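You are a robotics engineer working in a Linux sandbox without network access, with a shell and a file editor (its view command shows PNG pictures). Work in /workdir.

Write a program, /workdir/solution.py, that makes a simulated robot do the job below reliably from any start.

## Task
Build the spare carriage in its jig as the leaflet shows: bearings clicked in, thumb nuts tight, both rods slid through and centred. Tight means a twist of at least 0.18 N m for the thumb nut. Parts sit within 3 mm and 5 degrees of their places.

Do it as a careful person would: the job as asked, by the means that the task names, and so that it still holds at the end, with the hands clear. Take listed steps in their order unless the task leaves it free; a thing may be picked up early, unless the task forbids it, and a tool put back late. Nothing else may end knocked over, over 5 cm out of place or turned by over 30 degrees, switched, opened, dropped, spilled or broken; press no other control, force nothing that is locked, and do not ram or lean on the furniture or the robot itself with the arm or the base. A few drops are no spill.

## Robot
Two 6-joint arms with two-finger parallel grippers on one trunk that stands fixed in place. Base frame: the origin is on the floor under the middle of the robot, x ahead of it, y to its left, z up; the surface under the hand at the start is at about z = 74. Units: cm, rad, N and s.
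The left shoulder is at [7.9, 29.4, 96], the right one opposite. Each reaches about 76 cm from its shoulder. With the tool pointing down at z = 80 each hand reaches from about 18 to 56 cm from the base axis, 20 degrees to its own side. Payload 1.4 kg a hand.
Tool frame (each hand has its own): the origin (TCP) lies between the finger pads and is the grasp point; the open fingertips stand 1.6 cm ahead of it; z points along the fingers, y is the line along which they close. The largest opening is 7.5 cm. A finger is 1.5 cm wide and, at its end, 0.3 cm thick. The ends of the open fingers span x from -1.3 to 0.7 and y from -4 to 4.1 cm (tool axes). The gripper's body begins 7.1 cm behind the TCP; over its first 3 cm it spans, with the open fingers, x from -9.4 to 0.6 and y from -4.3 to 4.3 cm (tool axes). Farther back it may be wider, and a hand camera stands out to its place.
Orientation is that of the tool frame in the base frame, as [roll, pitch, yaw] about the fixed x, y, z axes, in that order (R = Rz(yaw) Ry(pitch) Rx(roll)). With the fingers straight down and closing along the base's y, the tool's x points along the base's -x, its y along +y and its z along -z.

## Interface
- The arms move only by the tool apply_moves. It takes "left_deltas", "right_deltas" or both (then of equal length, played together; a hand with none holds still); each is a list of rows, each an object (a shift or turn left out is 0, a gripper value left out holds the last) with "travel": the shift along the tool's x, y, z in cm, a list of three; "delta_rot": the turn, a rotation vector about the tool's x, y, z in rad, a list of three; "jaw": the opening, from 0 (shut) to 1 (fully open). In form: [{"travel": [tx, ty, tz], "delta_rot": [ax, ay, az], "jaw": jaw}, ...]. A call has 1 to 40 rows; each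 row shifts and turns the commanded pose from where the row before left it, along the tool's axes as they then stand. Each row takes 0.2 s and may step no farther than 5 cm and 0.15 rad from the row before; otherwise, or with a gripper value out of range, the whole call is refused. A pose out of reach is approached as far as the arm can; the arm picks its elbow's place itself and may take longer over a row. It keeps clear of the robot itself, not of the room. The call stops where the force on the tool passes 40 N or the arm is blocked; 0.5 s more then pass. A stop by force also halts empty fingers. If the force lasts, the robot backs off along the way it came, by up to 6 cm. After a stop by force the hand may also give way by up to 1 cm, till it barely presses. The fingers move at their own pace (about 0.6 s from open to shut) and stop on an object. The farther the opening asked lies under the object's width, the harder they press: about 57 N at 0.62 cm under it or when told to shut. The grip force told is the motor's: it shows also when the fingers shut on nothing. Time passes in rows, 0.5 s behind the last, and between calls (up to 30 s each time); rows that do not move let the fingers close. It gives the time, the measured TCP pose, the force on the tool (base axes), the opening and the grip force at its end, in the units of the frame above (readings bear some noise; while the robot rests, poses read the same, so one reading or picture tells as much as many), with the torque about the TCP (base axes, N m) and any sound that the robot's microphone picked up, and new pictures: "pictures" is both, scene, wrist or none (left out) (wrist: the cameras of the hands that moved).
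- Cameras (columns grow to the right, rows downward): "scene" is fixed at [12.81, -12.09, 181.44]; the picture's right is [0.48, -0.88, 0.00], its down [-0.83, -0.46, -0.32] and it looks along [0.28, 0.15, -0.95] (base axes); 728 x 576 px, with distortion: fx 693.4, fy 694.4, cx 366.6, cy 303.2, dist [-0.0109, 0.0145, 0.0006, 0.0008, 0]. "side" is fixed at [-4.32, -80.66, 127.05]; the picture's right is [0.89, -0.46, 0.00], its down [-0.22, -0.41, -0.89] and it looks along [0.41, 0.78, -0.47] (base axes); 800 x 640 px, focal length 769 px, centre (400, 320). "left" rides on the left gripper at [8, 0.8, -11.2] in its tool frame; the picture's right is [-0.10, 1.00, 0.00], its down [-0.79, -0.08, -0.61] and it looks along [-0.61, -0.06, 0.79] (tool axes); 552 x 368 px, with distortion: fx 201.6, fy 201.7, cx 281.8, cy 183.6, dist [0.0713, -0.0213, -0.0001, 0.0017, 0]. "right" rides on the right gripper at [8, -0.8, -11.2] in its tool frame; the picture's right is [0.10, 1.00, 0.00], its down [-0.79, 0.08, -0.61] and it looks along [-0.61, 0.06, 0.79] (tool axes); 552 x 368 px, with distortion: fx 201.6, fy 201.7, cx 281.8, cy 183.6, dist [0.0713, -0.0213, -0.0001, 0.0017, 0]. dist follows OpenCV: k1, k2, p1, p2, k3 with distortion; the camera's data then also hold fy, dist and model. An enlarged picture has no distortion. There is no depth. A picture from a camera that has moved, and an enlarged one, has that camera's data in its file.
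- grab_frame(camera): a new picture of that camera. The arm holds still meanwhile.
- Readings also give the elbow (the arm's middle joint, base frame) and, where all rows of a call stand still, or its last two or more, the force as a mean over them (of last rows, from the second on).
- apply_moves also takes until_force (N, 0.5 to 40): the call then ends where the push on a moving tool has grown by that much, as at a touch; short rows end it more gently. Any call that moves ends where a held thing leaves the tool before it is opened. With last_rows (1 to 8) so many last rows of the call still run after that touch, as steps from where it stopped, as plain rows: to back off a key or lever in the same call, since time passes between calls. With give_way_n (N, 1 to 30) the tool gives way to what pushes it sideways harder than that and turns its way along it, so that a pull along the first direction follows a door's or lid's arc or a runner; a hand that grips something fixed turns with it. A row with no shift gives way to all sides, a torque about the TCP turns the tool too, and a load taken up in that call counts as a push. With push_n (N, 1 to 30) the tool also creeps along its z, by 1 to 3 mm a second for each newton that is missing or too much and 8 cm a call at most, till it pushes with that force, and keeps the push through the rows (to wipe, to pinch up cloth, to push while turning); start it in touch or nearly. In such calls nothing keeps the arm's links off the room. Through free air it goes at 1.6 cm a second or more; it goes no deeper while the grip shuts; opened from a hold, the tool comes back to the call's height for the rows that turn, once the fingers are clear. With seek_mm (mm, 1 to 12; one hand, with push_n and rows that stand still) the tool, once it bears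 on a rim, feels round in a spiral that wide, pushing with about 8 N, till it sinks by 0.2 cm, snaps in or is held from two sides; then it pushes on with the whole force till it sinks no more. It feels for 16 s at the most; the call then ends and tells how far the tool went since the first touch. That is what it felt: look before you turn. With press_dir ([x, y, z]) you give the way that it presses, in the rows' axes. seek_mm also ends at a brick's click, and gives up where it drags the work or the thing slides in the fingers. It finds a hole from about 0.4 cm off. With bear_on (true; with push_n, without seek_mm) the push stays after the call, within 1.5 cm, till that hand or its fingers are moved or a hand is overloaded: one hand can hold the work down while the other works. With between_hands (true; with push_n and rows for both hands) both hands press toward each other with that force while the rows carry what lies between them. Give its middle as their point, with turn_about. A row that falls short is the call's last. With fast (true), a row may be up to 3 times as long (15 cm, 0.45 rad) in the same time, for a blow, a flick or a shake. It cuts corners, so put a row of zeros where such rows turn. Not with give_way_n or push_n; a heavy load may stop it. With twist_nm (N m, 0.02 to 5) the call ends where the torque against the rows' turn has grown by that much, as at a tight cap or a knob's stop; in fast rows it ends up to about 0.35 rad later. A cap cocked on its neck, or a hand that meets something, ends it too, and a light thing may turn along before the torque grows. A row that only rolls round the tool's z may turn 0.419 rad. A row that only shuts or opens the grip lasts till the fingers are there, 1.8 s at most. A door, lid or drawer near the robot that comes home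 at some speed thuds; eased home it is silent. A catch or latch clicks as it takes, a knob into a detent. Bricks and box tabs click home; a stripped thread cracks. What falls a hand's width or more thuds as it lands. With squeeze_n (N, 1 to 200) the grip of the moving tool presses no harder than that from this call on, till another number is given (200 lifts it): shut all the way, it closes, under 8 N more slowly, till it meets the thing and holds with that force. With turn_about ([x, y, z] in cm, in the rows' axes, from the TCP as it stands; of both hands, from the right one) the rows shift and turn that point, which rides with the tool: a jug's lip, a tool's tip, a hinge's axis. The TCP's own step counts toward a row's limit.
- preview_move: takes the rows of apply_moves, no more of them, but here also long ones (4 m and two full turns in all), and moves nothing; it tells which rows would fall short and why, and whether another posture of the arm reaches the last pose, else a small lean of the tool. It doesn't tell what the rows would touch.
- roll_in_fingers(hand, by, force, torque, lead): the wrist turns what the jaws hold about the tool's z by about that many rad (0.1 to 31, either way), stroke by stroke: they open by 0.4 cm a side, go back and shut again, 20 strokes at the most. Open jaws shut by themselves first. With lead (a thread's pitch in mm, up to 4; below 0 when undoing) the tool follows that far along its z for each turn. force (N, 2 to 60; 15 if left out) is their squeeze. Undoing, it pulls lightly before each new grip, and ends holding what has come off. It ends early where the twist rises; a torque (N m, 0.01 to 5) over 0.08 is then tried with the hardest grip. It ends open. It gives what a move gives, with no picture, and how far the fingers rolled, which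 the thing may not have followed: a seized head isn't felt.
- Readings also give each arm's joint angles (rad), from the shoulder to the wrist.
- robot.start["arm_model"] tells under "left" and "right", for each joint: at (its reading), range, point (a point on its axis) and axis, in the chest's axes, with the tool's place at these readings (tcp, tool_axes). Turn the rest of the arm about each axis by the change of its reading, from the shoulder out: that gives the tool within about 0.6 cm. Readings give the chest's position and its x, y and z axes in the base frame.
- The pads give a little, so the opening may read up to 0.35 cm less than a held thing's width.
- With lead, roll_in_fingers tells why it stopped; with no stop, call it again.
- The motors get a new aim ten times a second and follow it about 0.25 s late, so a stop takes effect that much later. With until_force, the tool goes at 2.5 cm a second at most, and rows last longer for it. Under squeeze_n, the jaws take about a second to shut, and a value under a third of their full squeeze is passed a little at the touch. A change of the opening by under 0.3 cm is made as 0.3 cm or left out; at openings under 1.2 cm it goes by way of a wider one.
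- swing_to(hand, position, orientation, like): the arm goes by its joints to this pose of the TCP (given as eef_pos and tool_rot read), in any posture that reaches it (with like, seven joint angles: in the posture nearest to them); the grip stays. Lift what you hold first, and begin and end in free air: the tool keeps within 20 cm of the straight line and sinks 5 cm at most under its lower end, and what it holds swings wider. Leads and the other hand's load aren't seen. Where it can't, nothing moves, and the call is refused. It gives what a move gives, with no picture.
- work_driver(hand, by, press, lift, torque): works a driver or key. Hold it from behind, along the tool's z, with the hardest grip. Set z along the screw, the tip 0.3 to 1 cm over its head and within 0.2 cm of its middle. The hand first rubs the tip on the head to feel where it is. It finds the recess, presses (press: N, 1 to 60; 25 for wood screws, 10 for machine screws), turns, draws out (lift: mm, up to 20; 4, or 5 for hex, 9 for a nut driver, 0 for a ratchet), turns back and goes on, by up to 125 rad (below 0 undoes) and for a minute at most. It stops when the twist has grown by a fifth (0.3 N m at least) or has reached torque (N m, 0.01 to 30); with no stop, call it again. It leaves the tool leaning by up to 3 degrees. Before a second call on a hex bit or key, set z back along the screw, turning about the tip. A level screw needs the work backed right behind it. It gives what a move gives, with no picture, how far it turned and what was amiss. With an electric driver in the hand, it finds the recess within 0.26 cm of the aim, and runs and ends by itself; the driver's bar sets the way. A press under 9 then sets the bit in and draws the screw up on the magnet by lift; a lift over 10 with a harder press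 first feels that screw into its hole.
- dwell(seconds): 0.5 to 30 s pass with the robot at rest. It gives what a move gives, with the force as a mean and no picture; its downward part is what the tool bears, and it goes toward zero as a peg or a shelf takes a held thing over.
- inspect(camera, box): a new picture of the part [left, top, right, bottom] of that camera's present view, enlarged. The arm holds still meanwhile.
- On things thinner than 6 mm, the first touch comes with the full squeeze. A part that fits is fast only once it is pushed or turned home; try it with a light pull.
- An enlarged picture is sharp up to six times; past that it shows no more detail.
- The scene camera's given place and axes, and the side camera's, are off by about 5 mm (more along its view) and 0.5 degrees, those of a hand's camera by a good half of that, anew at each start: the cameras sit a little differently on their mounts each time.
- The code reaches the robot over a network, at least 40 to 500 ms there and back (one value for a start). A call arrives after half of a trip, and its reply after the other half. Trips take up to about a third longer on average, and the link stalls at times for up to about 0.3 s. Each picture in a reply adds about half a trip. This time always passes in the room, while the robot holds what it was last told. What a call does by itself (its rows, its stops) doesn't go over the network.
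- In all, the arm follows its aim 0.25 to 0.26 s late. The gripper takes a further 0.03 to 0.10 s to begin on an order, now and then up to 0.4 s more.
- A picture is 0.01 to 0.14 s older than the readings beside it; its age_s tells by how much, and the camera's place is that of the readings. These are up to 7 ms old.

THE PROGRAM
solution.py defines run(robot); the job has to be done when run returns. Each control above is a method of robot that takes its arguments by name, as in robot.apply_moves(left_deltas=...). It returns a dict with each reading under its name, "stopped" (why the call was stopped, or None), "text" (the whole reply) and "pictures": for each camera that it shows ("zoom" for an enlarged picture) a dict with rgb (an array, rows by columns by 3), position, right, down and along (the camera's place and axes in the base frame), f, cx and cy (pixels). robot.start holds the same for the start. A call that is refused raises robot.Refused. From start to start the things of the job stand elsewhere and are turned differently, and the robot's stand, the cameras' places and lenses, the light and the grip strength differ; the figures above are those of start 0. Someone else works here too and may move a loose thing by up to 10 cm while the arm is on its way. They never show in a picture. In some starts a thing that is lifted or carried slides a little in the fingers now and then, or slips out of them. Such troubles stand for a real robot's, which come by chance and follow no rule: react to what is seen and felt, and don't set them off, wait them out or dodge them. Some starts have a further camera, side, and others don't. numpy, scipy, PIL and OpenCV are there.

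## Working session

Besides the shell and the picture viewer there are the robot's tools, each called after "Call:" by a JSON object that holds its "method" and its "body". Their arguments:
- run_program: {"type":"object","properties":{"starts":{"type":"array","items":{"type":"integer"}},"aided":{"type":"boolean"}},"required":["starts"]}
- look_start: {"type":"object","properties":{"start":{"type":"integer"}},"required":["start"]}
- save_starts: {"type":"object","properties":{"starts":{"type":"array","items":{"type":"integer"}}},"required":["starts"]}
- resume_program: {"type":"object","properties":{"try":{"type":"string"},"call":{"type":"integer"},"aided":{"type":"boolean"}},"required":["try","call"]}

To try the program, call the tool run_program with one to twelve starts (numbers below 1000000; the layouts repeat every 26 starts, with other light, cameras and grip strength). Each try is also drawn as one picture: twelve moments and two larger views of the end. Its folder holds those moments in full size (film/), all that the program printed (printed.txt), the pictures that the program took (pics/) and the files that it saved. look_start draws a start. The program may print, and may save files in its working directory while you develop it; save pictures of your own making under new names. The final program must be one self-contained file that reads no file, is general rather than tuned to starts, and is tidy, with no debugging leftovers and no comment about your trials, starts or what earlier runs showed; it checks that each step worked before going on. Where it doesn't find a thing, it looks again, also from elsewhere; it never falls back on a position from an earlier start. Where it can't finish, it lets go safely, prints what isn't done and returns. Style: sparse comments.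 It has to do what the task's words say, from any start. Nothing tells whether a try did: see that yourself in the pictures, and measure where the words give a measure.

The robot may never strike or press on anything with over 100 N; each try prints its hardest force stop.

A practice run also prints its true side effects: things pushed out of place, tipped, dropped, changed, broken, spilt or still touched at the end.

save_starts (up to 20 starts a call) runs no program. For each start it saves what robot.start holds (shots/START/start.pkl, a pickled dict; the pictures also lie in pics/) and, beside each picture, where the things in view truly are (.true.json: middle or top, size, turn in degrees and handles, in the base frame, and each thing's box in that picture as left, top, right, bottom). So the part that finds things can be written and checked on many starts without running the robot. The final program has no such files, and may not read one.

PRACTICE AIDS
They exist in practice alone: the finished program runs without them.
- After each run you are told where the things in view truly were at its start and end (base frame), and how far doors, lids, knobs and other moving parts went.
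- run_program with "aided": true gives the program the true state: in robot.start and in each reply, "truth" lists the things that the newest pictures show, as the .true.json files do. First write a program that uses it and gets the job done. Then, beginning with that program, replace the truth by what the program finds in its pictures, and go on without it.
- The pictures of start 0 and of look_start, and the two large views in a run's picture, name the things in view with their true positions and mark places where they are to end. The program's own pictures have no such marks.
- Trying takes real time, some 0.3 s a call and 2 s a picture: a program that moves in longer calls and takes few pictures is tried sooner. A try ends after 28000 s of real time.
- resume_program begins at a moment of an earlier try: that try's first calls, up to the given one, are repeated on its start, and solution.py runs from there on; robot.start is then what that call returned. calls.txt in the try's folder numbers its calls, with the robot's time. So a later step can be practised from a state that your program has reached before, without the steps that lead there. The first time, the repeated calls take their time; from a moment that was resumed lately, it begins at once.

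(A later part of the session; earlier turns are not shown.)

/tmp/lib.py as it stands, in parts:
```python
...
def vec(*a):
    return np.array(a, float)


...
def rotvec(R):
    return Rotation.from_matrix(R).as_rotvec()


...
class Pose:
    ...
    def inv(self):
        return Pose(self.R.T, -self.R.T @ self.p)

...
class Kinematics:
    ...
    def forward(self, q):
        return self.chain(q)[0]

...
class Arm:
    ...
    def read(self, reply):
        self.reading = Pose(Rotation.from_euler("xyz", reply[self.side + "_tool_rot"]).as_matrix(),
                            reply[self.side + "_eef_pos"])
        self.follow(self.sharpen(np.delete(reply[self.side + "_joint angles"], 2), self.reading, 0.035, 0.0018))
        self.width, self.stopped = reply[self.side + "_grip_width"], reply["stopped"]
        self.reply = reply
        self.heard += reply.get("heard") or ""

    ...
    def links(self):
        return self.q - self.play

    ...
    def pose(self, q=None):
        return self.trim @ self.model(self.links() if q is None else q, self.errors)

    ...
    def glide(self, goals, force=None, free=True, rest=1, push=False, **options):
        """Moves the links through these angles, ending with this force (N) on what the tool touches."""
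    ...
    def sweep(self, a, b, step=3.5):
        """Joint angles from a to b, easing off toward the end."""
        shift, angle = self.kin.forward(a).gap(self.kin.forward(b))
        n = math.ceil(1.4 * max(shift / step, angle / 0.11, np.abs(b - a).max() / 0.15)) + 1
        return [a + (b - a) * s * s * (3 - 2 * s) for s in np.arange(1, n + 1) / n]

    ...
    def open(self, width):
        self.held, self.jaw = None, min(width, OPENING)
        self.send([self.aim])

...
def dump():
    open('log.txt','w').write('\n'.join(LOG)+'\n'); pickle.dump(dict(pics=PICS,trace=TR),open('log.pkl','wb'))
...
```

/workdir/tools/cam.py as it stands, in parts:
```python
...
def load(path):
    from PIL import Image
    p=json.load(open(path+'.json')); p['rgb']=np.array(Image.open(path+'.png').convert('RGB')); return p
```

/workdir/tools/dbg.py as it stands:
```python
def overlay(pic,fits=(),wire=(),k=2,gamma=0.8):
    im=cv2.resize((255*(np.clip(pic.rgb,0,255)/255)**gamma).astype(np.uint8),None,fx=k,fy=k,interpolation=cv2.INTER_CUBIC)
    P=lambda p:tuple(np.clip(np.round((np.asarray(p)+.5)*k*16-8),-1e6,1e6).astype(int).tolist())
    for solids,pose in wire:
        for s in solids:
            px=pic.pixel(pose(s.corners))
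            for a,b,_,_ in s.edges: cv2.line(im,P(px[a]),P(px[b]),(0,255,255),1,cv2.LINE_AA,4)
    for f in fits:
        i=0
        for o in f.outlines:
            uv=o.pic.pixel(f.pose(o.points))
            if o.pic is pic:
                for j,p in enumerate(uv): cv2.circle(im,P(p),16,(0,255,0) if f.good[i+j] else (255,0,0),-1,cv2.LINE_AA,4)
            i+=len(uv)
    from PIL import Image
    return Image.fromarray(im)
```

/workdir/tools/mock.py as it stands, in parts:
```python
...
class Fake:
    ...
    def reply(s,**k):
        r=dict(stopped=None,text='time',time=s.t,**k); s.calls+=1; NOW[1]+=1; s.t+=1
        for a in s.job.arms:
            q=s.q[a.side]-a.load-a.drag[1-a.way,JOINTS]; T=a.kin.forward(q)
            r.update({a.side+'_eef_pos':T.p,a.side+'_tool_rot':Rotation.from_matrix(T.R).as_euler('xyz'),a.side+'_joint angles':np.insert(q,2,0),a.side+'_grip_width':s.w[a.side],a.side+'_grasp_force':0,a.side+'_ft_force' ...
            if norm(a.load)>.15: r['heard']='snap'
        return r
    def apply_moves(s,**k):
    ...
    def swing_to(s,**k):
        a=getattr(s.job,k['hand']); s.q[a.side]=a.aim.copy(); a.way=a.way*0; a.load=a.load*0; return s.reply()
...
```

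```bash
cd /workdir; cat src/a_geom.py | sed -n 75,163p; ls runs/*/log.pkl | wc -l; python3 -c "import matplotlib; print(matplotlib.__version__)"
```

```text
    def __call__(self, points):
        return np.asarray(points, float) @ self.R.T + self.p

    def inv(self):
        return Pose(self.R.T, -self.R.T @ self.p)

    def moved(self, shift):
        return Pose(self.R, self.p + shift)

    def turned(self, v, about=None):
        about = self.p if about is None else about
        Q = rot(v)
        return Pose(Q @ self.R, about + Q @ (self.p - about))

    def toward(self, other, t):
        return Pose(self.R @ rot(t * rotvec(self.R.T @ other.R)), self.p + t * (other.p - self.p))

    def gap(self, other):
        return norm(other.p - self.p), norm(rotvec(self.R.T @ other.R))


def tool_axes(yaw, tilt, roll=0.0):
    """Fingers down, leaning toward the heading `yaw` by `tilt`, the camera on the other side."""
    down = np.diag([-1.0, 1.0, -1.0])
    return rot([0, 0, yaw]) @ rot([0, -tilt, 0]) @ down @ rot([0, 0, roll])


# ---------------------------------------------------------------- arm kinematics

SHOULDER, UPPER, FORE, WRIST, ELBOW_SET = 2.0, 26.4, 25.225, 7.4, 0.24
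FLANGE = vec(4.4, 0, 16.63)
LIMITS = np.array([[-2.583, 3.019], [-1.535, 2.059], [0.035, 3.054],
                   [-1.535, 1.535], [0.035, 3.106], [-2.059, 2.059]])
MIRROR = np.diag([1.0, -1.0, 1.0])


class Kinematics:
    """Closed-form model of one arm; the left is the mirror image of the right."""

    def __init__(self, side, base):
        self.M = MIRROR if side == "left" else np.eye(3)
        self.base = np.array(base, float)

    def chain(self, q):
        out, side = level(q[0]), level(q[0] + math.pi / 2)
        along = lambda a: math.sin(a) * out + math.cos(a) * UP
        a3 = q[1] + q[2] + q[3]
        shoulder = SHOULDER * out
        elbow = shoulder + UPPER * along(q[1])
        wrist = elbow + FORE * along(q[1] + q[2] - ELBOW_SET)
        centre = wrist + WRIST * along(a3)
        z = math.sin(q[4]) * along(a3) + math.cos(q[4]) * side
        w = along(a3 + math.pi / 2)
        x = math.cos(q[5]) * w + math.sin(q[5]) * cross(z, w)
        R = np.stack([x, cross(z, x), z], 1)
        points = np.array([0 * out, shoulder, elbow, wrist, centre, centre]) @ self.M + self.base
        axes = np.array([UP, side, side, side, w, z]) @ self.M * self.M[1, 1]
        return Pose(self.M @ R @ self.M, self.M @ (centre + R @ FLANGE) + self.base), points, axes

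    def forward(self, q):
        return self.chain(q)[0]

    def jacobian(self, q):
        pose, points, axes = self.chain(q)
        return np.vstack([np.cross(axes, pose.p - points).T, axes.T])

    def inverse(self, pose):
        """Joint angles, and the reach to spare in cm (below zero: out of reach)."""
        R = self.M @ pose.R @ self.M
        centre = self.M @ (pose.p - self.base) - R @ FLANGE
        q0 = math.atan2(centre[1], centre[0])
        out, side = level(q0), level(q0 + math.pi / 2)
        x, z = R[:, 0], R[:, 2]
        a3 = math.atan2(z @ out, z[2]) % (2 * math.pi)
        r = centre @ out - WRIST * math.sin(a3) - SHOULDER
        h = centre[2] - WRIST * math.cos(a3)
        d = math.hypot(r, h)
        bend = math.acos(max(-1, min(1, (d * d - UPPER ** 2 - FORE ** 2) / (2 * UPPER * FORE))))
        q1 = math.atan2(r, h) - math.atan2(FORE * math.sin(bend), UPPER + FORE * math.cos(bend))
        q2 = bend + ELBOW_SET
        w = math.cos(a3) * out - math.sin(a3) * UP
        q = vec(q0, q1, q2, a3 - q1 - q2, math.acos(max(-1, min(1, z @ side))),
                math.atan2(-R[:, 1] @ w, x @ w))
        return q, UPPER + FORE - d

    def spare(self, pose):
        """Room to the nearest limit: cm of reach, or tenths of a radian of a joint."""
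        q, reach = self.inverse(pose)
        return min(reach, 10 * float(np.min(np.minimum(q - LIMITS[:, 0], LIMITS[:, 1] - q))))
37Traceback (most recent call last):
  File "<string>", line 1, in <module>
    import matplotlib; print(matplotlib.__version__)
    ^^^^^^^^^^^^^^^^^
ModuleNotFoundError: No module named 'matplotlib'
```

```bash
cd /workdir; cat > /tmp/lagstat.py <<'E'
import pickle,numpy as np,glob
np.set_printoptions(precision=3,suppress=True,linewidth=250)
rows=[]
for f in sorted(glob.glob('runs/01[2-9]*/log.pkl')):
    try: T=pickle.load(open(f,'rb'))['trace']
    except Exception as e: print(f,e); continue
    prev={}
    for e in T:
        p=prev.get(e['side']); prev[e['side']]=e
        if p is None or 'load' not in e: continue
        rows.append(dict(f=f[5:18],side=e['side'],t=e['t'],n=e['n'],q=e['q'],dq=e['q']-p['q'],lag=e['aim']-e['q'],daim=e['aim']-p['aim'],way=e['way'],load=e['load'],z=e['p'][2],drag=p['drag'],dragnow=e['drag'],w=e['w'],F=e['F'],M=e['M']))
pickle.dump(rows,open('/tmp/rows.pkl','wb'))
print(len(rows))
E
python3 /tmp/lagstat.py
cat > /tmp/ls2.py <<'E'
import pickle,numpy as np
np.set_printoptions(precision=3,suppress=True,linewidth=250)
R=pickle.load(open('/tmp/rows.pkl','rb'))
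for j in (1,2,3):
  for way in (1,-1):
    print('joint',j,'way',way)
    for lo,hi in ((0.2,0.55),(0.55,0.75),(0.75,0.95),(0.95,1.2),(1.2,1.6),(1.6,2.0),(2,3)):
        x=np.array([r['lag'][j] for r in R if r['z']>80.5 and not r['load'].any() and r['way'][j]==way and r['dq'][j]*way>0.01 and lo<=r['q'][2]<hi and r['n']>2])
        if len(x)>3: print('   q2 %.2f-%.2f n %4d'%(lo,hi,len(x)),'pct 2,16,50,84,98',np.percentile(x,[2,16,50,84,98]))
E
python3 /tmp/ls2.py
```

```text
3881
joint 1 way 1
   q2 0.20-0.55 n   36 pct 2,16,50,84,98 [-0.01   0.011  0.021  0.036  0.044]
   q2 0.55-0.75 n   97 pct 2,16,50,84,98 [0.006 0.017 0.028 0.035 0.046]
   q2 0.75-0.95 n  104 pct 2,16,50,84,98 [0.013 0.023 0.03  0.037 0.051]
   q2 0.95-1.20 n   50 pct 2,16,50,84,98 [0.005 0.021 0.026 0.03  0.07 ]
   q2 1.20-1.60 n   76 pct 2,16,50,84,98 [0.015 0.02  0.026 0.03  0.035]
   q2 1.60-2.00 n   36 pct 2,16,50,84,98 [0.01  0.014 0.018 0.026 0.032]
   q2 2.00-3.00 n    5 pct 2,16,50,84,98 [0.018 0.018 0.02  0.022 0.025]
joint 1 way -1
   q2 0.20-0.55 n    6 pct 2,16,50,84,98 [-0.04  -0.032 -0.028 -0.022 -0.021]
   q2 0.55-0.75 n   44 pct 2,16,50,84,98 [-0.049 -0.045 -0.036 -0.027 -0.013]
   q2 0.75-0.95 n   63 pct 2,16,50,84,98 [-0.068 -0.045 -0.04  -0.033 -0.017]
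   q2 0.95-1.20 n   92 pct 2,16,50,84,98 [-0.051 -0.045 -0.041 -0.033 -0.015]
   q2 1.20-1.60 n  139 pct 2,16,50,84,98 [-0.054 -0.042 -0.036 -0.029 -0.022]
   q2 1.60-2.00 n  127 pct 2,16,50,84,98 [-0.043 -0.036 -0.025 -0.02  -0.009]
   q2 2.00-3.00 n   38 pct 2,16,50,84,98 [-0.045 -0.035 -0.031 -0.023 -0.009]
joint 2 way 1
   q2 0.55-0.75 n   29 pct 2,16,50,84,98 [-0.019 -0.008  0.011  0.024  0.028]
   q2 0.75-0.95 n   41 pct 2,16,50,84,98 [-0.02   0.001  0.012  0.021  0.042]
   q2 0.95-1.20 n   89 pct 2,16,50,84,98 [-0.021  0.007  0.019  0.028  0.048]
   q2 1.20-1.60 n  115 pct 2,16,50,84,98 [-0.001  0.008  0.015  0.023  0.045]
   q2 1.60-2.00 n  125 pct 2,16,50,84,98 [0.001 0.011 0.015 0.019 0.026]
   q2 2.00-3.00 n   35 pct 2,16,50,84,98 [0.004 0.012 0.015 0.021 0.03 ]
joint 2 way -1
   q2 0.20-0.55 n   43 pct 2,16,50,84,98 [-0.051 -0.039 -0.006  0.018  0.063]
   q2 0.55-0.75 n  122 pct 2,16,50,84,98 [-0.055 -0.032 -0.02  -0.002  0.02 ]
   q2 0.75-0.95 n  140 pct 2,16,50,84,98 [-0.056 -0.039 -0.022 -0.011  0.031]
   q2 0.95-1.20 n   69 pct 2,16,50,84,98 [-0.044 -0.031 -0.021 -0.012  0.013]
   q2 1.20-1.60 n  100 pct 2,16,50,84,98 [-0.041 -0.029 -0.023 -0.017 -0.009]
   q2 1.60-2.00 n   36 pct 2,16,50,84,98 [-0.029 -0.024 -0.02  -0.017 -0.011]
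   q2 2.00-3.00 n    8 pct 2,16,50,84,98 [-0.027 -0.021 -0.017 -0.007 -0.003]
joint 3 way 1
   q2 0.20-0.55 n   39 pct 2,16,50,84,98 [-0.024 -0.002  0.013  0.031  0.039]
   q2 0.55-0.75 n   82 pct 2,16,50,84,98 [-0.002  0.012  0.019  0.028  0.039]
   q2 0.75-0.95 n  123 pct 2,16,50,84,98 [-0.012  0.013  0.022  0.029  0.037]
   q2 0.95-1.20 n   53 pct 2,16,50,84,98 [0.    0.013 0.021 0.026 0.032]
   q2 1.20-1.60 n  106 pct 2,16,50,84,98 [0.007 0.016 0.021 0.025 0.03 ]
   q2 1.60-2.00 n   71 pct 2,16,50,84,98 [0.01  0.014 0.019 0.023 0.03 ]
   q2 2.00-3.00 n    8 pct 2,16,50,84,98 [-0.013  0.006  0.018  0.023  0.027]
joint 3 way -1
   q2 0.20-0.55 n    5 pct 2,16,50,84,98 [-0.036 -0.034 -0.019  0.007  0.011]
   q2 0.55-0.75 n   62 pct 2,16,50,84,98 [-0.043 -0.027 -0.018 -0.005  0.006]
   q2 0.75-0.95 n   65 pct 2,16,50,84,98 [-0.054 -0.028 -0.02  -0.013 -0.003]
   q2 0.95-1.20 n   68 pct 2,16,50,84,98 [-0.043 -0.03  -0.022 -0.016 -0.008]
   q2 1.20-1.60 n  125 pct 2,16,50,84,98 [-0.035 -0.027 -0.021 -0.015 -0.008]
   q2 1.60-2.00 n   99 pct 2,16,50,84,98 [-0.03  -0.024 -0.02  -0.014 -0.004]
   q2 2.00-3.00 n   35 pct 2,16,50,84,98 [-0.039 -0.03  -0.023 -0.017 -0.013]
```

```bash
cd /workdir; cat > /tmp/ls3.py <<'E'
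import pickle,numpy as np
np.set_printoptions(precision=3,suppress=True,linewidth=250)
R=pickle.load(open('/tmp/rows.pkl','rb'))
MED={(1,1):.026,(1,-1):-.038,(2,1):.015,(2,-1):-.022,(3,1):.021,(3,-1):-.021}
for lo,hi in ((0.2,0.7),(0.7,0.95),(0.95,1.3),(1.3,3)):
    S=[r for r in R if r['z']>80.5 and not r['load'].any() and all(r['dq'][j]*r['way'][j]>0.006 for j in (1,2,3)) and lo<=r['q'][2]<hi and r['n']>2]
    X=np.array([[r['lag'][j]-MED[j,r['way'][j]] for j in (1,2,3)] for r in S])
    X=X[np.abs(X).max(1)<0.07]
    print(lo,hi,len(X),'mean',X.mean(0),'sd',X.std(0)); print(np.corrcoef(X.T))
for r in R:
    if r['f'].startswith('017') and r['z']>80.5 and not r['load'].any() and r['q'][2]<0.8 and r['n']>2 and abs(r['dq'][2])>0.01:
        print(r['f'],r['side'][0],'%5.0f %2d'%(r['t'],r['n']),'q2 %.2f'%r['q'][2],'dq',r['dq'][1:4],'way',r['way'][1:4],'res',np.array([r['lag'][j]-MED[j,r['way'][j] or 1] for j in (1,2,3)]))
E
python3 /tmp/ls3.py | head -120
```

```text
0.2 0.7 129 mean [ 0.001  0.005 -0.001] sd [0.011 0.022 0.013]
[[ 1.    -0.829  0.621]
 [-0.829  1.    -0.76 ]
 [ 0.621 -0.76   1.   ]]
0.7 0.95 216 mean [ 0.002 -0.    -0.   ] sd [0.01  0.016 0.011]
[[ 1.    -0.663  0.478]
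 [-0.663  1.    -0.713]
 [ 0.478 -0.713  1.   ]]
0.95 1.3 168 mean [-0.001  0.003 -0.002] sd [0.008 0.012 0.008]
[[ 1.    -0.689  0.554]
 [-0.689  1.    -0.833]
 [ 0.554 -0.833  1.   ]]
1.3 3 364 mean [ 0.005  0.    -0.001] sd [0.009 0.007 0.006]
[[ 1.    -0.31   0.011]
 [-0.31   1.    -0.481]
 [ 0.011 -0.481  1.   ]]
017_start2002 r    33 13 q2 0.57 dq [ 0.203 -0.883  0.46 ] way [ 1 -1  1] res [ 0.02  -0.039  0.02 ]
017_start2002 l    50 25 q2 0.66 dq [ 0.833 -1.078  0.081] way [ 1 -1  1] res [-0.019  0.031 -0.015]
017_start2002 l    53 11 q2 0.53 dq [ 0.175 -0.128 -0.068] way [ 1 -1 -1] res [-0.013  0.035 -0.012]
017_start2002 l    71 17 q2 0.62 dq [-0.148 -0.289  0.238] way [-1 -1  1] res [ 0.002  0.01  -0.005]
017_start2002 r   130  6 q2 0.80 dq [ 0.091 -0.242  0.211] way [ 1 -1  1] res [ 0.007 -0.008  0.002]
017_start2002 r   140  5 q2 0.79 dq [-0.006 -0.111  0.14 ] way [-1 -1  1] res [-0.002  0.002 -0.006]
017_start2002 r   161 20 q2 0.79 dq [ 0.313 -0.871  0.198] way [ 1 -1  1] res [ 0.01  -0.023  0.003]
017_start2002 l   277 27 q2 0.74 dq [ 0.705 -1.424  0.542] way [ 1 -1  1] res [ 0.002 -0.006 -0.002]
017_start2002 l   297  7 q2 0.68 dq [-0.017 -0.087  0.125] way [-1 -1  1] res [ 0.    -0.    -0.003]
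017_start2002 l   506 18 q2 0.78 dq [ 0.83  -1.546  0.742] way [ 1 -1  1] res [ 0.007 -0.016  0.014]
017_start2002 l   546 21 q2 0.76 dq [ 0.354 -0.8    0.497] way [ 1 -1  1] res [ 0.009 -0.016  0.008]
017_start2002 r   578 24 q2 0.78 dq [ 1.028 -0.919 -0.345] way [ 1 -1 -1] res [0.002 0.002 0.001]
017_start2002 r  1705 10 q2 0.34 dq [ 0.424 -0.868  0.697] way [ 1 -1  1] res [-0.069  0.154 -0.076]
017_start2002 r  1707 11 q2 0.29 dq [ 0.008 -0.042  0.007] way [-1  1 -1] res [-0.363  0.839 -0.634]
017_start2002 r  1708  6 q2 0.28 dq [ 0.001 -0.01   0.003] way [-1  1 -1] res [-0.024  0.175 -0.061]
017_start2002 r  1864 11 q2 0.38 dq [ 0.407 -0.798  0.648] way [ 1 -1  1] res [-0.018  0.027 -0.018]
017_start2002 r  1922 11 q2 0.36 dq [ 0.4   -0.834  0.66 ] way [ 1 -1  1] res [-0.003  0.052 -0.026]
017_start2002 r  1930 10 q2 0.31 dq [ 0.365 -0.736  0.6  ] way [ 1 -1  1] res [-0.013  0.072 -0.035]
017_start2002 l  1947 13 q2 0.64 dq [ 0.449 -0.782 -0.045] way [ 1 -1 -1] res [-0.003  0.005  0.006]
017_start2002 r  1964 13 q2 0.61 dq [ 0.474 -0.796 -0.061] way [ 1 -1 -1] res [-0.012  0.02  -0.001]
017_start2002 l  2001 13 q2 0.67 dq [ 0.426 -0.742 -0.046] way [ 1 -1 -1] res [ 0.013 -0.026  0.015]
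017_start2002 r  2017 13 q2 0.64 dq [ 0.456 -0.751 -0.063] way [ 1 -1 -1] res [ 0.003 -0.009  0.009]
017_start2002 r  2101 11 q2 0.40 dq [ 0.398 -0.785  0.633] way [ 1 -1  1] res [ 0.01  -0.016  0.017]
017_start2002 r  2108  9 q2 0.50 dq [ 0.271 -0.541  0.517] way [ 1 -1  1] res [ 0.023 -0.041  0.023]
017_start2002 l  2133 13 q2 0.61 dq [ 0.478 -0.83  -0.014] way [ 1 -1 -1] res [-0.011  0.023  0.001]
017_start2002 r  2149 13 q2 0.66 dq [ 0.428 -0.724 -0.072] way [ 1 -1 -1] res [ 0.017 -0.033  0.016]
017_start2002 r  2234 11 q2 0.41 dq [ 0.384 -0.792  0.629] way [ 1 -1  1] res [ 0.011 -0.01   0.004]
017_start2002 r  2241  9 q2 0.43 dq [ 0.31  -0.625  0.548] way [ 1 -1  1] res [-0.002  0.021 -0.01 ]
017_start2002 l  2266 13 q2 0.60 dq [ 0.47  -0.825 -0.021] way [ 1 -1 -1] res [-0.019  0.039 -0.007]
017_start2002 r  2282 13 q2 0.63 dq [ 0.445 -0.752 -0.055] way [ 1 -1 -1] res [-0.    -0.003  0.01 ]
017_start2002 l  2303 13 q2 0.66 dq [ 0.439 -0.764 -0.058] way [ 1 -1 -1] res [ 0.01  -0.017  0.021]
017_start2002 r  2319 13 q2 0.59 dq [ 0.478 -0.804 -0.043] way [ 1 -1 -1] res [-0.006  0.018  0.003]
017_start2002 l  2341 13 q2 0.63 dq [ 0.448 -0.784 -0.026] way [ 1 -1 -1] res [-0.007  0.015 -0.006]
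017_start2002 r  2357 13 q2 0.61 dq [ 0.463 -0.779 -0.047] way [ 1 -1 -1] res [-0.001  0.004  0.002]
017_start2002 l  2383 17 q2 0.60 dq [ 0.839 -1.35  -0.029] way [ 1 -1 -1] res [-0.015  0.032 -0.003]
017_start2002 r  2405 17 q2 0.40 dq [ 0.932 -1.521  0.067] way [ 1 -1  1] res [-0.012  0.026 -0.026]
017_start2012 r    14 11 q2 0.79 dq [ 0.155 -0.113 -0.244] way [ 1 -1 -1] res [-0.002  0.011  0.008]
017_start2012 r    18 11 q2 0.71 dq [ 0.148 -0.076 -0.074] way [ 1 -1 -1] res [ 0.007 -0.004  0.005]
017_start2012 r    23 19 q2 0.55 dq [ 0.188 -0.158 -0.211] way [ 1 -1 -1] res [-0.022  0.044  0.008]
017_start2012 r    31 14 q2 0.73 dq [ 0.202 -0.752  1.181] way [ 1 -1  1] res [-0.003  0.016 -0.009]
017_start2012 l    53 22 q2 0.67 dq [ 0.821 -1.061  0.075] way [ 1 -1  1] res [-0.004  0.013 -0.008]
017_start2012 l    57 11 q2 0.74 dq [ 0.084  0.073 -0.173] way [ 1  1 -1] res [-0.003 -0.001 -0.001]
017_start2012 l    70 16 q2 0.72 dq [ 0.397 -1.047  1.292] way [ 1 -1  1] res [ 0.006 -0.005  0.002]
017_start2012 l   113 11 q2 0.58 dq [ 0.375 -0.595 -0.38 ] way [ 1 -1 -1] res [ 0.016 -0.016  0.011]
017_start2012 l   156  7 q2 0.69 dq [-0.029 -0.097  0.129] way [-1 -1  1] res [-0.006  0.002 -0.001]
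017_start2012 l   158  5 q2 0.66 dq [ 0.013 -0.025  0.069] way [ 1 -1  1] res [ 0.008 -0.005  0.002]
017_start2012 l   160  5 q2 0.72 dq [ 0.016  0.057 -0.087] way [ 1  1 -1] res [ 0.006  0.007 -0.006]
017_start2012 l   171  6 q2 0.61 dq [-0.043 -0.14   0.143] way [-1 -1  1] res [ 0.018  0.018 -0.002]
017_start2012 l   231 28 q2 0.73 dq [ 1.164 -1.056 -0.656] way [ 1 -1 -1] res [-0.009  0.027 -0.003]
017_start2012 l   248  5 q2 0.77 dq [-0.033 -0.067  0.112] way [-1 -1  1] res [-0.004  0.003  0.008]
017_start2012 l   304  6 q2 0.79 dq [-0.029 -0.108  0.136] way [-1 -1  1] res [ 0.002 -0.01   0.006]
017_start2012 l   389 21 q2 0.56 dq [ 0.614 -1.268  0.659] way [ 1 -1  1] res [ 0.009 -0.013  0.005]
017_start2012 l   392  6 q2 0.65 dq [ 0.021  0.084 -0.098] way [ 1  1 -1] res [ 0.016 -0.03   0.02 ]
017_start2012 l   407  8 q2 0.63 dq [-0.034 -0.105  0.131] way [-1 -1  1] res [ 0.008 -0.025  0.014]
017_start2012 l   433 16 q2 0.70 dq [ 0.328 -0.725  0.428] way [ 1 -1  1] res [ 0.012 -0.022  0.009]
017_start2012 l   436  5 q2 0.77 dq [ 0.014  0.075 -0.093] way [ 1  1 -1] res [ 0.005 -0.004 -0.   ]
017_start2012 l   450  8 q2 0.68 dq [-0.035 -0.128  0.147] way [-1 -1  1] res [-0.014  0.019 -0.012]
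017_start2012 l   475 22 q2 0.59 dq [ 0.501 -1.064  0.572] way [ 1 -1  1] res [ 0.005 -0.009  0.005]
017_start2012 l   478  6 q2 0.66 dq [ 0.028  0.076 -0.094] way [ 1  1 -1] res [-0.001  0.01  -0.003]
017_start2012 l   492  8 q2 0.60 dq [-0.02  -0.148  0.156] way [-1 -1  1] res [-0.01   0.015 -0.007]
017_start2012 l   502 32 q2 0.74 dq [ 0.183  0.136 -0.957] way [ 1 -1 -1] res [-0.002  0.012 -0.002]
017_start2012 l   577 17 q2 0.79 dq [ 0.417 -0.803  0.45 ] way [ 1 -1  1] res [0.003 0.005 0.002]
017_start2012 r   682 12 q2 0.66 dq [ 0.39  -0.928  0.558] way [ 1 -1  1] res [ 0.006 -0.033  0.011]
017_start2012 r   685  4 q2 0.72 dq [ 0.024  0.067 -0.066] way [ 1  1 -1] res [-0.015  0.003 -0.024]
017_start2012 r   688  5 q2 0.76 dq [-0.006  0.036 -0.033] way [-1  1 -1] res [-0.014  0.005 -0.042]
017_start2012 r   691  7 q2 0.72 dq [-0.025 -0.039 -0.043] way [-1 -1 -1] res [-0.005  0.026  0.003]
017_start2012 r   792 20 q2 0.65 dq [ 0.289 -0.796  0.879] way [ 1 -1  1] res [ 0.001  0.009 -0.006]
017_start2012 r   795  5 q2 0.75 dq [ 0.031  0.102 -0.121] way [ 1  1 -1] res [-0.02  -0.018  0.034]
017_start2012 r   797  4 q2 0.78 dq [-0.036  0.029  0.003] way [-1  1  1] res [ 0.004 -0.033  0.008]
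017_start2012 r   800  3 q2 0.73 dq [ 0.012 -0.048  0.04 ] way [ 1 -1  1] res [ 0.005 -0.01   0.002]
017_start2012 r   802  3 q2 0.72 dq [ 0.01  -0.014 -0.005] way [ 1 -1 -1] res [-0.001  0.006  0.01 ]
017_start2012 r   809  8 q2 0.73 dq [ 0.012  0.024 -0.051] way [ 1  1 -1] res [-0.003  0.006  0.002]
017_start2012 r   822  6 q2 0.73 dq [-0.02   0.042 -0.056] way [-1  1 -1] res [ 0.007  0.006 -0.   ]
017_start2012 r   824  4 q2 0.70 dq [-0.018 -0.035  0.059] way [-1 -1  1] res [ 0.008  0.014 -0.01 ]
017_start2012 r   826  4 q2 0.71 dq [ 0.022  0.018 -0.019] way [ 1  1 -1] res [ 0.002 -0.01   0.003]
017_start2012 r   836  8 q2 0.72 dq [ 0.033 -0.034 -0.013] way [ 1 -1 -1] res [0.004 0.021 0.021]
017_start2012 r   847  5 q2 0.68 dq [-0.019 -0.053  0.069] way [-1 -1  1] res [-0.002  0.026 -0.008]
017_start2012 r   850  5 q2 0.72 dq [ 0.018  0.044 -0.045] way [ 1  1 -1] res [-0.005 -0.015  0.017]
017_start2012 r   853  3 q2 0.73 dq [-0.022  0.014  0.021] way [-1  1  1] res [ 0.003 -0.021 -0.003]
017_start2012 r   860  9 q2 0.76 dq [ 0.007  0.019 -0.026] way [ 1  1 -1] res [ 0.006  0.002 -0.003]
017_start2012 r   862  5 q2 0.74 dq [-0.016 -0.025  0.045] way [-1 -1  1] res [ 0.004 -0.01   0.003]
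017_start2012 r   864  3 q2 0.72 dq [ 0.015 -0.018  0.005] way [ 1 -1  1] res [ 0.007 -0.007 -0.001]
017_start2012 r   871  6 q2 0.71 dq [-0.013  0.024 -0.041] way [-1  1 -1] res [ 0.005  0.013 -0.01 ]
017_start2012 r   872  4 q2 0.68 dq [-0.024 -0.03   0.033] way [-1 -1  1] res [ 0.015 -0.002  0.   ]
017_start2012 r   875  6 q2 0.72 dq [ 0.019  0.036 -0.021] way [ 1  1 -1] res [-0.002 -0.01   0.012]
017_start2012 r   878  4 q2 0.66 dq [-0.021 -0.058  0.024] way [-1 -1  1] res [ 0.013  0.046 -0.026]
017_start2012 r   879  3 q2 0.67 dq [0.042 0.011 0.012] way [ 1 -1  1] res [-0.     0.017 -0.006]
017_start2012 r   885  6 q2 0.74 dq [-0.034  0.085 -0.077] way [-1  1 -1] res [ 0.021 -0.012  0.006]
017_start2012 r   886  4 q2 0.70 dq [-0.018 -0.037  0.055] way [-1 -1  1] res [ 0.024  0.006 -0.009]
017_start2012 r   889  5 q2 0.69 dq [ 0.039 -0.014 -0.003] way [ 1  1 -1] res [-0.016  0.009  0.004]
017_start2012 r   897  4 q2 0.72 dq [-0.008 -0.021  0.041] way [-1 -1  1] res [ 0.006 -0.004  0.008]
017_start2012 l   953 40 q2 0.64 dq [ 0.225 -0.605 -0.067] way [ 1 -1 -1] res [0.001 0.007 0.028]
017_start2012 l   957  5 q2 0.70 dq [0.017 0.056 0.007] way [1 1 1] res [ 0.015 -0.032  0.   ]
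017_start2012 l   960  3 q2 0.65 dq [ 0.038 -0.047 -0.002] way [ 1 -1 -1] res [-0.004  0.02   0.009]
017_start2012 l   974  8 q2 0.61 dq [-0.036 -0.097  0.139] way [-1 -1  1] res [ 0.011 -0.012  0.005]
017_start2012 l  1020 21 q2 0.71 dq [ 0.464 -1.052  0.321] way [ 1 -1  1] res [-0.004  0.015 -0.005]
017_start2012 l  1047 26 q2 0.44 dq [ 0.213 -0.372  0.377] way [ 1 -1  1] res [-0.005 -0.001  0.   ]
017_start2012 l  1049  4 q2 0.37 dq [ 0.075 -0.069 -0.043] way [ 1 -1 -1] res [-0.011  0.021  0.033]
017_start2012 l  1052  6 q2 0.54 dq [-0.056  0.172 -0.061] way [-1  1 -1] res [ 0.016 -0.047  0.025]
017_start2012 l  1064  3 q2 0.56 dq [ 0.005 -0.015  0.007] way [ 1 -1  1] res [-0.031  0.037 -0.028]
017_start2012 l  1073 32 q2 0.53 dq [ 0.007 -0.034  0.044] way [ 1 -1  1] res [ 0.018 -0.025  0.015]
017_start2012 l  1094 32 q2 0.48 dq [ 0.074 -0.161  0.133] way [ 1 -1  1] res [-0.01   0.025 -0.013]
017_start2012 l  1117 32 q2 0.55 dq [ 0.066 -0.157  0.137] way [ 1 -1  1] res [ 0.021 -0.032  0.024]
017_start2012 l  1138 32 q2 0.48 dq [ 0.095 -0.231  0.199] way [ 1 -1  1] res [-0.006  0.02  -0.011]
```

```bash
cd /workdir; cat > /tmp/ls4.py <<'E'
import pickle,numpy as np
np.set_printoptions(precision=3,suppress=True,linewidth=250)
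R=pickle.load(open('/tmp/rows.pkl','rb'))
S=[r for r in R if np.abs(r['daim']).max()<1e-9 and not r['load'].any()]
print(len(S))
for lo,hi in ((0.2,0.7),(0.7,0.95),(0.95,1.3),(1.3,3)):
    X=np.array([r['dq'] for r in S if lo<=r['q'][2]<hi]); print(lo,hi,len(X),np.percentile(np.abs(X),[25,50,75],axis=0))
# small steps
S=[r for r in R if 0<np.abs(r['daim']).max()<0.006 and not r['load'].any() and r['q'][2]<0.85]
for r in S[:70]: print(r['f'],r['side'][0],'%5.0f %2d'%(r['t'],r['n']),'q2 %.2f'%r['q'][2],'daim',r['daim'],'dq',r['dq'],'way',r['way'][1:4])
E
python3 /tmp/ls4.py | head -120
```

```text
386
0.2 0.7 25 [[0.    0.002 0.004 0.002 0.001 0.   ]
 [0.001 0.003 0.007 0.003 0.003 0.001]
 [0.002 0.005 0.011 0.009 0.009 0.002]]
0.7 0.95 99 [[0.    0.    0.001 0.    0.    0.   ]
 [0.001 0.001 0.002 0.001 0.001 0.001]
 [0.001 0.002 0.004 0.004 0.001 0.002]]
0.95 1.3 131 [[0.    0.    0.    0.001 0.    0.   ]
 [0.001 0.001 0.001 0.002 0.001 0.001]
 [0.001 0.002 0.002 0.006 0.002 0.001]]
1.3 3 131 [[0.    0.    0.    0.001 0.    0.   ]
 [0.    0.001 0.001 0.002 0.001 0.001]
 [0.001 0.002 0.002 0.005 0.002 0.002]]
015_start1095 l   127  2 q2 0.80 daim [ 0.    -0.004  0.004  0.    -0.005  0.   ] dq [-0.    -0.002  0.007 -0.003 -0.006 -0.003] way [-1  1 -1]
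015_start1095 l   128  2 q2 0.81 daim [ 0.    -0.004  0.     0.     0.     0.   ] dq [-0.    -0.002  0.003 -0.001  0.    -0.   ] way [-1  1 -1]
015_start1095 r   246  2 q2 0.82 daim [ 0.     0.005  0.001 -0.003 -0.001  0.   ] dq [ 0.001 -0.     0.001 -0.013  0.002  0.001] way [ 1 -1 -1]
015_start1100 l   146  2 q2 0.74 daim [ 0.     0.001  0.004 -0.003 -0.001  0.   ] dq [ 0.    -0.004  0.013 -0.01   0.     0.   ] way [-1  1 -1]
015_start1100 l   236  2 q2 0.76 daim [-0.    -0.002  0.    -0.002  0.     0.   ] dq [ 0.002 -0.008  0.002 -0.012  0.001  0.   ] way [-1  1 -1]
015_start1105 l    96  2 q2 0.81 daim [-0.     0.005  0.     0.006 -0.001  0.   ] dq [ 0.     0.005  0.001  0.003 -0.001 -0.   ] way [ 1 -1  1]
015_start1105 r   157  2 q2 0.56 daim [ 0.003  0.002 -0.002 -0.001 -0.     0.   ] dq [ 0.006  0.014 -0.031  0.004  0.002  0.   ] way [ 1 -1  1]
015_start1105 l   258  2 q2 0.83 daim [ 0.     0.    -0.003  0.001  0.     0.   ] dq [ 0.     0.001 -0.007  0.004 -0.     0.   ] way [ 1 -1  1]
015_start1116 l   227  2 q2 0.77 daim [-0.001  0.003 -0.001 -0.002  0.001  0.   ] dq [-0.004  0.002 -0.003  0.003 -0.002  0.001] way [ 1 -1  1]
015_start1116 l   228  2 q2 0.77 daim [ 0.     0.003 -0.005  0.    -0.005  0.   ] dq [-0.     0.006 -0.006  0.001 -0.001  0.   ] way [ 1 -1  1]
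017_start2002 l   282  2 q2 0.79 daim [0.003 0.005 0.    0.    0.006 0.   ] dq [ 0.006 -0.001  0.002 -0.001  0.011  0.007] way [ 1 -1  1]
017_start2002 l   283  2 q2 0.79 daim [0.    0.001 0.    0.    0.005 0.   ] dq [ 0.     0.002 -0.003  0.001  0.003 -0.   ] way [ 1 -1  1]
017_start2002 l   284  2 q2 0.79 daim [ 0.     0.001  0.     0.004 -0.     0.   ] dq [ 0.    -0.001  0.003 -0.001  0.001  0.   ] way [ 1 -1  1]
017_start2012 l   120  2 q2 0.65 daim [ 0.001 -0.002 -0.005 -0.005  0.     0.004] dq [ 0.001 -0.01   0.019 -0.021  0.001  0.004] way [-1  1 -1]
017_start2012 l   123  2 q2 0.65 daim [-0.    -0.003  0.    -0.006  0.     0.   ] dq [ 0.    -0.014  0.005 -0.016  0.003 -0.   ] way [-1  1 -1]
017_start2012 l   234  2 q2 0.81 daim [ 0.     0.004  0.    -0.002  0.     0.   ] dq [-0.001  0.     0.005 -0.007 -0.001 -0.001] way [ 1  1 -1]
017_start2012 l   397  2 q2 0.67 daim [ 0.     0.001  0.005 -0.004  0.     0.   ] dq [-0.     0.     0.011 -0.008  0.     0.001] way [-1  1 -1]
017_start2012 l   398  2 q2 0.67 daim [ 0.    -0.003  0.     0.    -0.003  0.   ] dq [-0.    -0.     0.001 -0.    -0.    -0.   ] way [-1  1 -1]
017_start2012 l   399  2 q2 0.69 daim [ 0.    -0.001  0.    -0.002 -0.003  0.   ] dq [-0.    -0.007  0.02  -0.018 -0.004 -0.   ] way [-1  1 -1]
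017_start2012 l   443  2 q2 0.81 daim [ 0.    -0.006  0.     0.     0.     0.004] dq [ 0.    -0.001 -0.     0.     0.001  0.004] way [-1  1 -1]
017_start2012 l   482  2 q2 0.71 daim [ 0.     0.003 -0.004 -0.003 -0.005  0.   ] dq [-0.    -0.005  0.011 -0.011 -0.003 -0.002] way [-1  1 -1]
017_start2012 l   514  2 q2 0.47 daim [0.    0.005 0.    0.    0.    0.   ] dq [ 0.     0.012  0.019 -0.025  0.     0.   ] way [ 1 -1 -1]
017_start2012 l   544  2 q2 0.82 daim [-0.002 -0.001  0.     0.     0.     0.   ] dq [-0.002  0.002  0.    -0.001 -0.001 -0.001] way [ 1  1 -1]
017_start2012 r   806  2 q2 0.73 daim [ 0.    -0.002 -0.003 -0.005 -0.004  0.001] dq [-0.    -0.005  0.011  0.004 -0.005 -0.003] way [ 1 -1  1]
017_start2012 r   843  2 q2 0.72 daim [-0.002 -0.001  0.    -0.005  0.     0.   ] dq [-0.003  0.001 -0.003 -0.004  0.    -0.001] way [-1  1 -1]
017_start2012 r   855  2 q2 0.75 daim [ 0.     0.     0.    -0.004 -0.004  0.   ] dq [-0.    -0.005  0.005 -0.007 -0.001  0.001] way [-1  1 -1]
017_start2012 r   869  2 q2 0.68 daim [0.    0.003 0.    0.005 0.    0.   ] dq [-0.     0.007 -0.004  0.013 -0.002 -0.003] way [ 1 -1  1]
017_start2012 r   882  2 q2 0.65 daim [-0.    -0.005 -0.006 -0.004  0.     0.   ] dq [ 0.001  0.014 -0.028  0.014 -0.001 -0.   ] way [ 1 -1  1]
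017_start2012 r   894  2 q2 0.74 daim [ 0.    -0.003  0.    -0.003  0.     0.   ] dq [-0.    -0.008  0.018 -0.018 -0.001  0.   ] way [-1  1 -1]
017_start2012 l   964  2 q2 0.67 daim [ 0.     0.     0.002 -0.006 -0.004 -0.001] dq [-0.    -0.    -0.    -0.    -0.005 -0.   ] way [-1  1 -1]
017_start2012 l   967  2 q2 0.67 daim [ 0.     0.     0.    -0.003  0.    -0.   ] dq [ 0. -0.  0.  0. -0.  0.] way [-1  1 -1]
017_start2012 l  1054  2 q2 0.51 daim [ 0.     0.002  0.    -0.005  0.     0.   ] dq [ 0.    -0.003 -0.017 -0.004  0.     0.   ] way [-1  1 -1]
017_start2012 l  1362  2 q2 0.47 daim [ 0.     0.006 -0.001  0.     0.005  0.   ] dq [ 0.     0.004 -0.008  0.004 -0.    -0.   ] way [ 1 -1  1]
017_start2012 l  1396  2 q2 0.50 daim [ 0.002  0.003 -0.004  0.     0.     0.   ] dq [ 0.     0.012 -0.025  0.017 -0.001  0.005] way [ 1 -1  1]
017_start2012 l  1504  2 q2 0.51 daim [ 0.001 -0.004  0.004 -0.005 -0.002 -0.001] dq [ 0.     0.015 -0.033  0.012 -0.001  0.007] way [ 1 -1  1]
017_start2012 r  1548  2 q2 0.84 daim [ 0.     0.002 -0.004 -0.003  0.     0.001] dq [-0.     0.01  -0.026  0.013 -0.    -0.   ] way [ 1 -1  1]
017_start2012 l  1618  2 q2 0.69 daim [ 0.     0.     0.     0.    -0.003 -0.   ] dq [-0.     0.    -0.002  0.001 -0.005  0.   ] way [ 1 -1  1]
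017_start2012 l  1626  2 q2 0.75 daim [-0.    -0.004 -0.002 -0.004  0.005  0.   ] dq [-0.    -0.004  0.008 -0.006  0.     0.001] way [-1  1 -1]
017_start2012 l  1639  2 q2 0.62 daim [0.    0.002 0.    0.    0.    0.   ] dq [-0.004 -0.001  0.005 -0.001 -0.005  0.   ] way [ 1 -1  1]
017_start2012 l  1649  2 q2 0.64 daim [ 0.001 -0.001  0.004  0.     0.     0.   ] dq [ 0.001  0.001 -0.002  0.     0.004  0.   ] way [ 1  1 -1]
017_start2012 l  1650  2 q2 0.64 daim [0.001 0.    0.002 0.    0.    0.   ] dq [ 0.002  0.     0.001 -0.004  0.006 -0.   ] way [ 1  1 -1]
017_start2012 l  2046  2 q2 0.81 daim [ 0.     0.    -0.002 -0.003  0.     0.   ] dq [ 0.     0.003 -0.006  0.001 -0.     0.001] way [ 1 -1  1]
017_start2012 l  2112  2 q2 0.81 daim [ 0.     0.003  0.002 -0.002  0.     0.   ] dq [-0.     0.001 -0.006  0.004  0.002  0.001] way [ 1 -1  1]
017_start2012 l  2212  2 q2 0.80 daim [ 0.001  0.002 -0.002  0.     0.     0.   ] dq [ 0.002  0.003 -0.009  0.009  0.002  0.003] way [ 1 -1  1]
```

```bash
cd /workdir; cat mk.sh; ls exp; cat > exp/noise.py <<'E'
def main(job,extra):
    arm=job.right; R=arm.robot; out={}
    def rows(aims,**o):
        poses=[arm.kin.forward(q) for q in [arm.aim]+aims]
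        arm.read(R.apply_moves(right_deltas=[{"travel": d.p.tolist(), "delta_rot": rotvec(d.R).tolist()} for d in (a.inv() @ b for a, b in zip(poses, poses[1:]))],**o))
        arm.aim=aims[-1]; return arm.q-arm.aim
    def swing(aim):
        h=arm.kin.forward(aim); t=arm.reply['time']
        arm.read(R.swing_to(hand='right',position=h.p.tolist(),orientation=Rotation.from_matrix(h.R).as_euler("xyz").tolist()))
        arm.aim=aim; out.setdefault('dt',[]).append(arm.reply['time']-t); return arm.q-arm.aim
    B=vec(0.1,0.95,0.58,0.75,1.57,0.0)
    arm.glide(arm.sweep(arm.links(),B)); print(arm.pose().p)
    for name,d in (('reach',vec(0,-0.1,0.2,-0.1,0,0)),('down',vec(0,-0.085,-0.1,0.1,0,0))):
        A=B+d
        ways={'rows3':lambda a,b:rows([a+(b-a)*s for s in (.34,.67,1)]),
              'rows3+6':lambda a,b:rows([a+(b-a)*s for s in (.34,.67,1,1,1,1,1,1,1)]),
              'eased':lambda a,b:rows([a+(b-a)*s for s in (.3,.55,.75,.88,.95,.98,.99,.995,1)]),
              'swing':lambda a,b:swing(b)}
        for k,f in ways.items():
            X=[]
            for i in range(12):
                rows([arm.aim+(A-arm.aim)*s for s in (.34,.67,1)]); X.append(f(A,B))
            X=np.array(X); out[name,k]=X
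            print(name,k,'mean',X.mean(0)*1000,'sd',X.std(0)*1000,'cart sd',np.std([arm.kin.forward(B+x).p for x in X],axis=0))
    for k,f in (('zero',lambda:rows([B])),('tiny',lambda:rows([B+1e-4,B])),('swing',lambda:swing(B))):
        rows([B+d*s for s in (.34,.67,1)]); rows([B+d*s for s in (.67,.34,0)])
        print(k); print(np.array([f()[1:4] for i in range(10)]).T*1000)
    print(np.array(out['dt']))
    pickle.dump(out,open('noise.pkl','wb'))
E
./mk.sh exp/noise.py
```

```text
#!/bin/bash
# mk.sh [run-folder call] [extra.py]
cd /workdir; cat src/*.py exp/dbg0.py tools/refine.py tools/dbg.py tools/load.py > /tmp/lib.py
cat src/*.py exp/dbg0.py > solution.py
if [ -d "$1" ]; then python - "$1" "$2" >> solution.py <<'P'
import sys,pickle,base64,zlib
S=pickle.load(open(sys.argv[1]+'/states.pkl','rb')); c=int(sys.argv[2])
print('import base64,zlib\nRESUME=(%d,pickle.loads(zlib.decompress(base64.b64decode(%r))))'%(c,base64.b64encode(zlib.compress(pickle.dumps(S[c])))))
P
shift; shift; fi
for f in "$@"; do cat $f >> solution.py; done
dbg0.py
e1.py
e2.py
e3.py
e4.py
e5.py
h0.py
x1.py
x2.py
```

Call:
{"method": "run_program", "body": {"starts": [2012]}}

```text
start 2012: the program ran to its end; ended at 362 s after 231 calls; force stops 2, the hardest at 40 N; side effects: none; picture: runs/018_start2012/film.png
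truly, at the start (base frame, cm): belt idler middle [48.8, 21.0, 74.7], turned 176.0 degrees; belt idler middle [50.0, 37.1, 74.7], turned 92.0 degrees; belt idler middle [79.0, 31.5, 74.7], turned -163.0 degrees; belt idler middle [45.0, -5.6, 74.7], turned 63.0 degrees; spacer middle [42.0, 6.5, 75.0], turned -45.0 degrees; spacer middle [70.0, 13.9, 75.0], turned 104.0 degrees; guide rod middle [46.7, -22.7, 76.0], turned -83.0 degrees; guide rod middle [51.0, -22.2, 76.0], turned -83.0 degrees; cover plate middle [41.9, 22.9, 75.6], turned -96.0 degrees; linear bearing middle [49.4, 28.5, 74.7], turned 52.0 degrees; linear bearing middle [72.2, 27.2, 74.7], turned -49.0 degrees; linear bearing middle [56.2, 23.2, 75.8], turned -26.0 degrees; linear bearing middle [40.8, -3.8, 74.7], turned 150.0 degrees; thumb nut middle [46.0, 36.0, 74.6], turned 84.0 degrees; thumb nut middle [44.8, 11.0, 74.6], turned -129.0 degrees; rod rest middle [48.8, -22.5, 75.0], turned -83.0 degrees
truly, at the end (base frame, cm): belt idler middle [48.8, 21.0, 74.7], turned 176.0 degrees; belt idler middle [50.0, 37.1, 74.7], turned 92.0 degrees; belt idler middle [79.0, 31.5, 74.7], turned -163.0 degrees; belt idler middle [45.0, -5.6, 74.7], turned 63.0 degrees; spacer middle [42.0, 6.5, 75.0], turned -45.0 degrees; spacer middle [70.0, 13.9, 75.0], turned 104.0 degrees; guide rod middle [46.7, -22.7, 76.0], turned -83.0 degrees; guide rod middle [51.0, -22.2, 76.0], turned -83.0 degrees; cover plate middle [41.9, 22.9, 75.6], turned -96.0 degrees; linear bearing middle [49.4, 28.5, 74.7], turned 52.0 degrees; linear bearing middle [72.2, 27.2, 74.7], turned -49.0 degrees; linear bearing middle [56.2, 23.2, 75.8], turned -26.0 degrees; linear bearing middle [40.8, -3.8, 74.7], turned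 150.0 degrees; thumb nut middle [46.0, 36.0, 74.6], turned 84.0 degrees; thumb nut middle [44.8, 11.0, 74.6], turned -129.0 degrees; rod rest middle [48.8, -22.5, 75.0], turned -83.0 degrees
[ 68.58 -23.87  95.82]
reach rows3 mean [ -0.18 -38.96  57.47 -39.     3.    -2.51] sd [0.39 5.61 9.96 5.27 0.4  0.52] cart sd [0.11 0.03 0.16]
reach rows3+6 mean [ -0.23 -50.05  69.86 -40.81   2.48  -1.93] sd [ 0.37  6.1  10.25  5.03  0.2   0.28] cart sd [0.06 0.02 0.07]
reach eased mean [ -0.16 -74.6  103.86 -56.28   2.56  -1.41] sd [ 0.41  7.01 14.41  6.68  0.49  0.35] cart sd [0.09 0.03 0.11]
reach swing mean [ -0.1  -46.65  18.93 -51.53   2.07  -0.45] sd [0.2  1.46 4.31 1.84 0.17 0.16] cart sd [0.02 0.01 0.11]
down rows3 mean [ -0.83 -11.08  57.24  85.     1.56  -0.31] sd [ 0.76 13.23 72.38 41.93  0.87  0.29] cart sd [1.27 0.15 3.13]
down rows3+6 mean [ -0.82 -22.1  108.34  70.81   1.69  -0.16] sd [ 0.44 10.23 22.6  12.95  0.53  0.2 ] cart sd [0.1  0.03 0.18]
down eased mean [ -0.6  -34.64 112.58  64.85   2.    -0.32] sd [ 0.62  5.14 11.17  5.23  0.5   0.28] cart sd [0.15 0.04 0.48]
down swing mean [ -0.26 -25.44  -9.79  34.67   2.08  -1.28] sd [ 0.33  4.93 10.23  8.32  0.48  0.42] cart sd [0.17 0.02 0.49]
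zero
[[-8.35 -8.23 -8.11 -8.11 -8.62 -8.5  -8.24 -8.13 -8.12 -8.03]
 [ 3.06  3.11  3.16  3.31  4.65  4.7   4.48  4.54  4.69  4.8 ]
 [14.45 14.4  14.36 14.48 13.83 13.79 13.42 13.37 13.49 14.  ]]
tiny
[[-24.82 -28.91 -27.85 -27.6  -27.36 -27.17 -26.39 -26.27 -27.95 -27.83]
 [ -5.79   7.31   5.28   4.97   4.93   4.92   3.66   3.71   8.08   7.98]
 [ 14.18   8.53   9.26   9.32   9.11   8.97   9.48   9.42   6.92   6.75]]
swing
[[-34.84 -34.72 -34.6  -34.49 -34.02 -33.9  -33.79 -33.67 -33.55 -33.43]
 [ 23.95  24.    24.05  24.11  23.81  23.86  23.91  23.97  24.02  24.58]
 [  1.74   1.69   1.65   1.61   2.01   1.97   1.92   1.88   1.84   0.69]]
[1.2 1.1 1.2 1.1 1.1 1.1 1.1 1.1 1.1 1.1 1.1 1.1 1.  1.  1.  1.  1.  1.  1.  1.  1.  1.  1.1 1.1 1.  0.9 1.  1.  0.9 1.  1.  1.  0.9 1. ]
```

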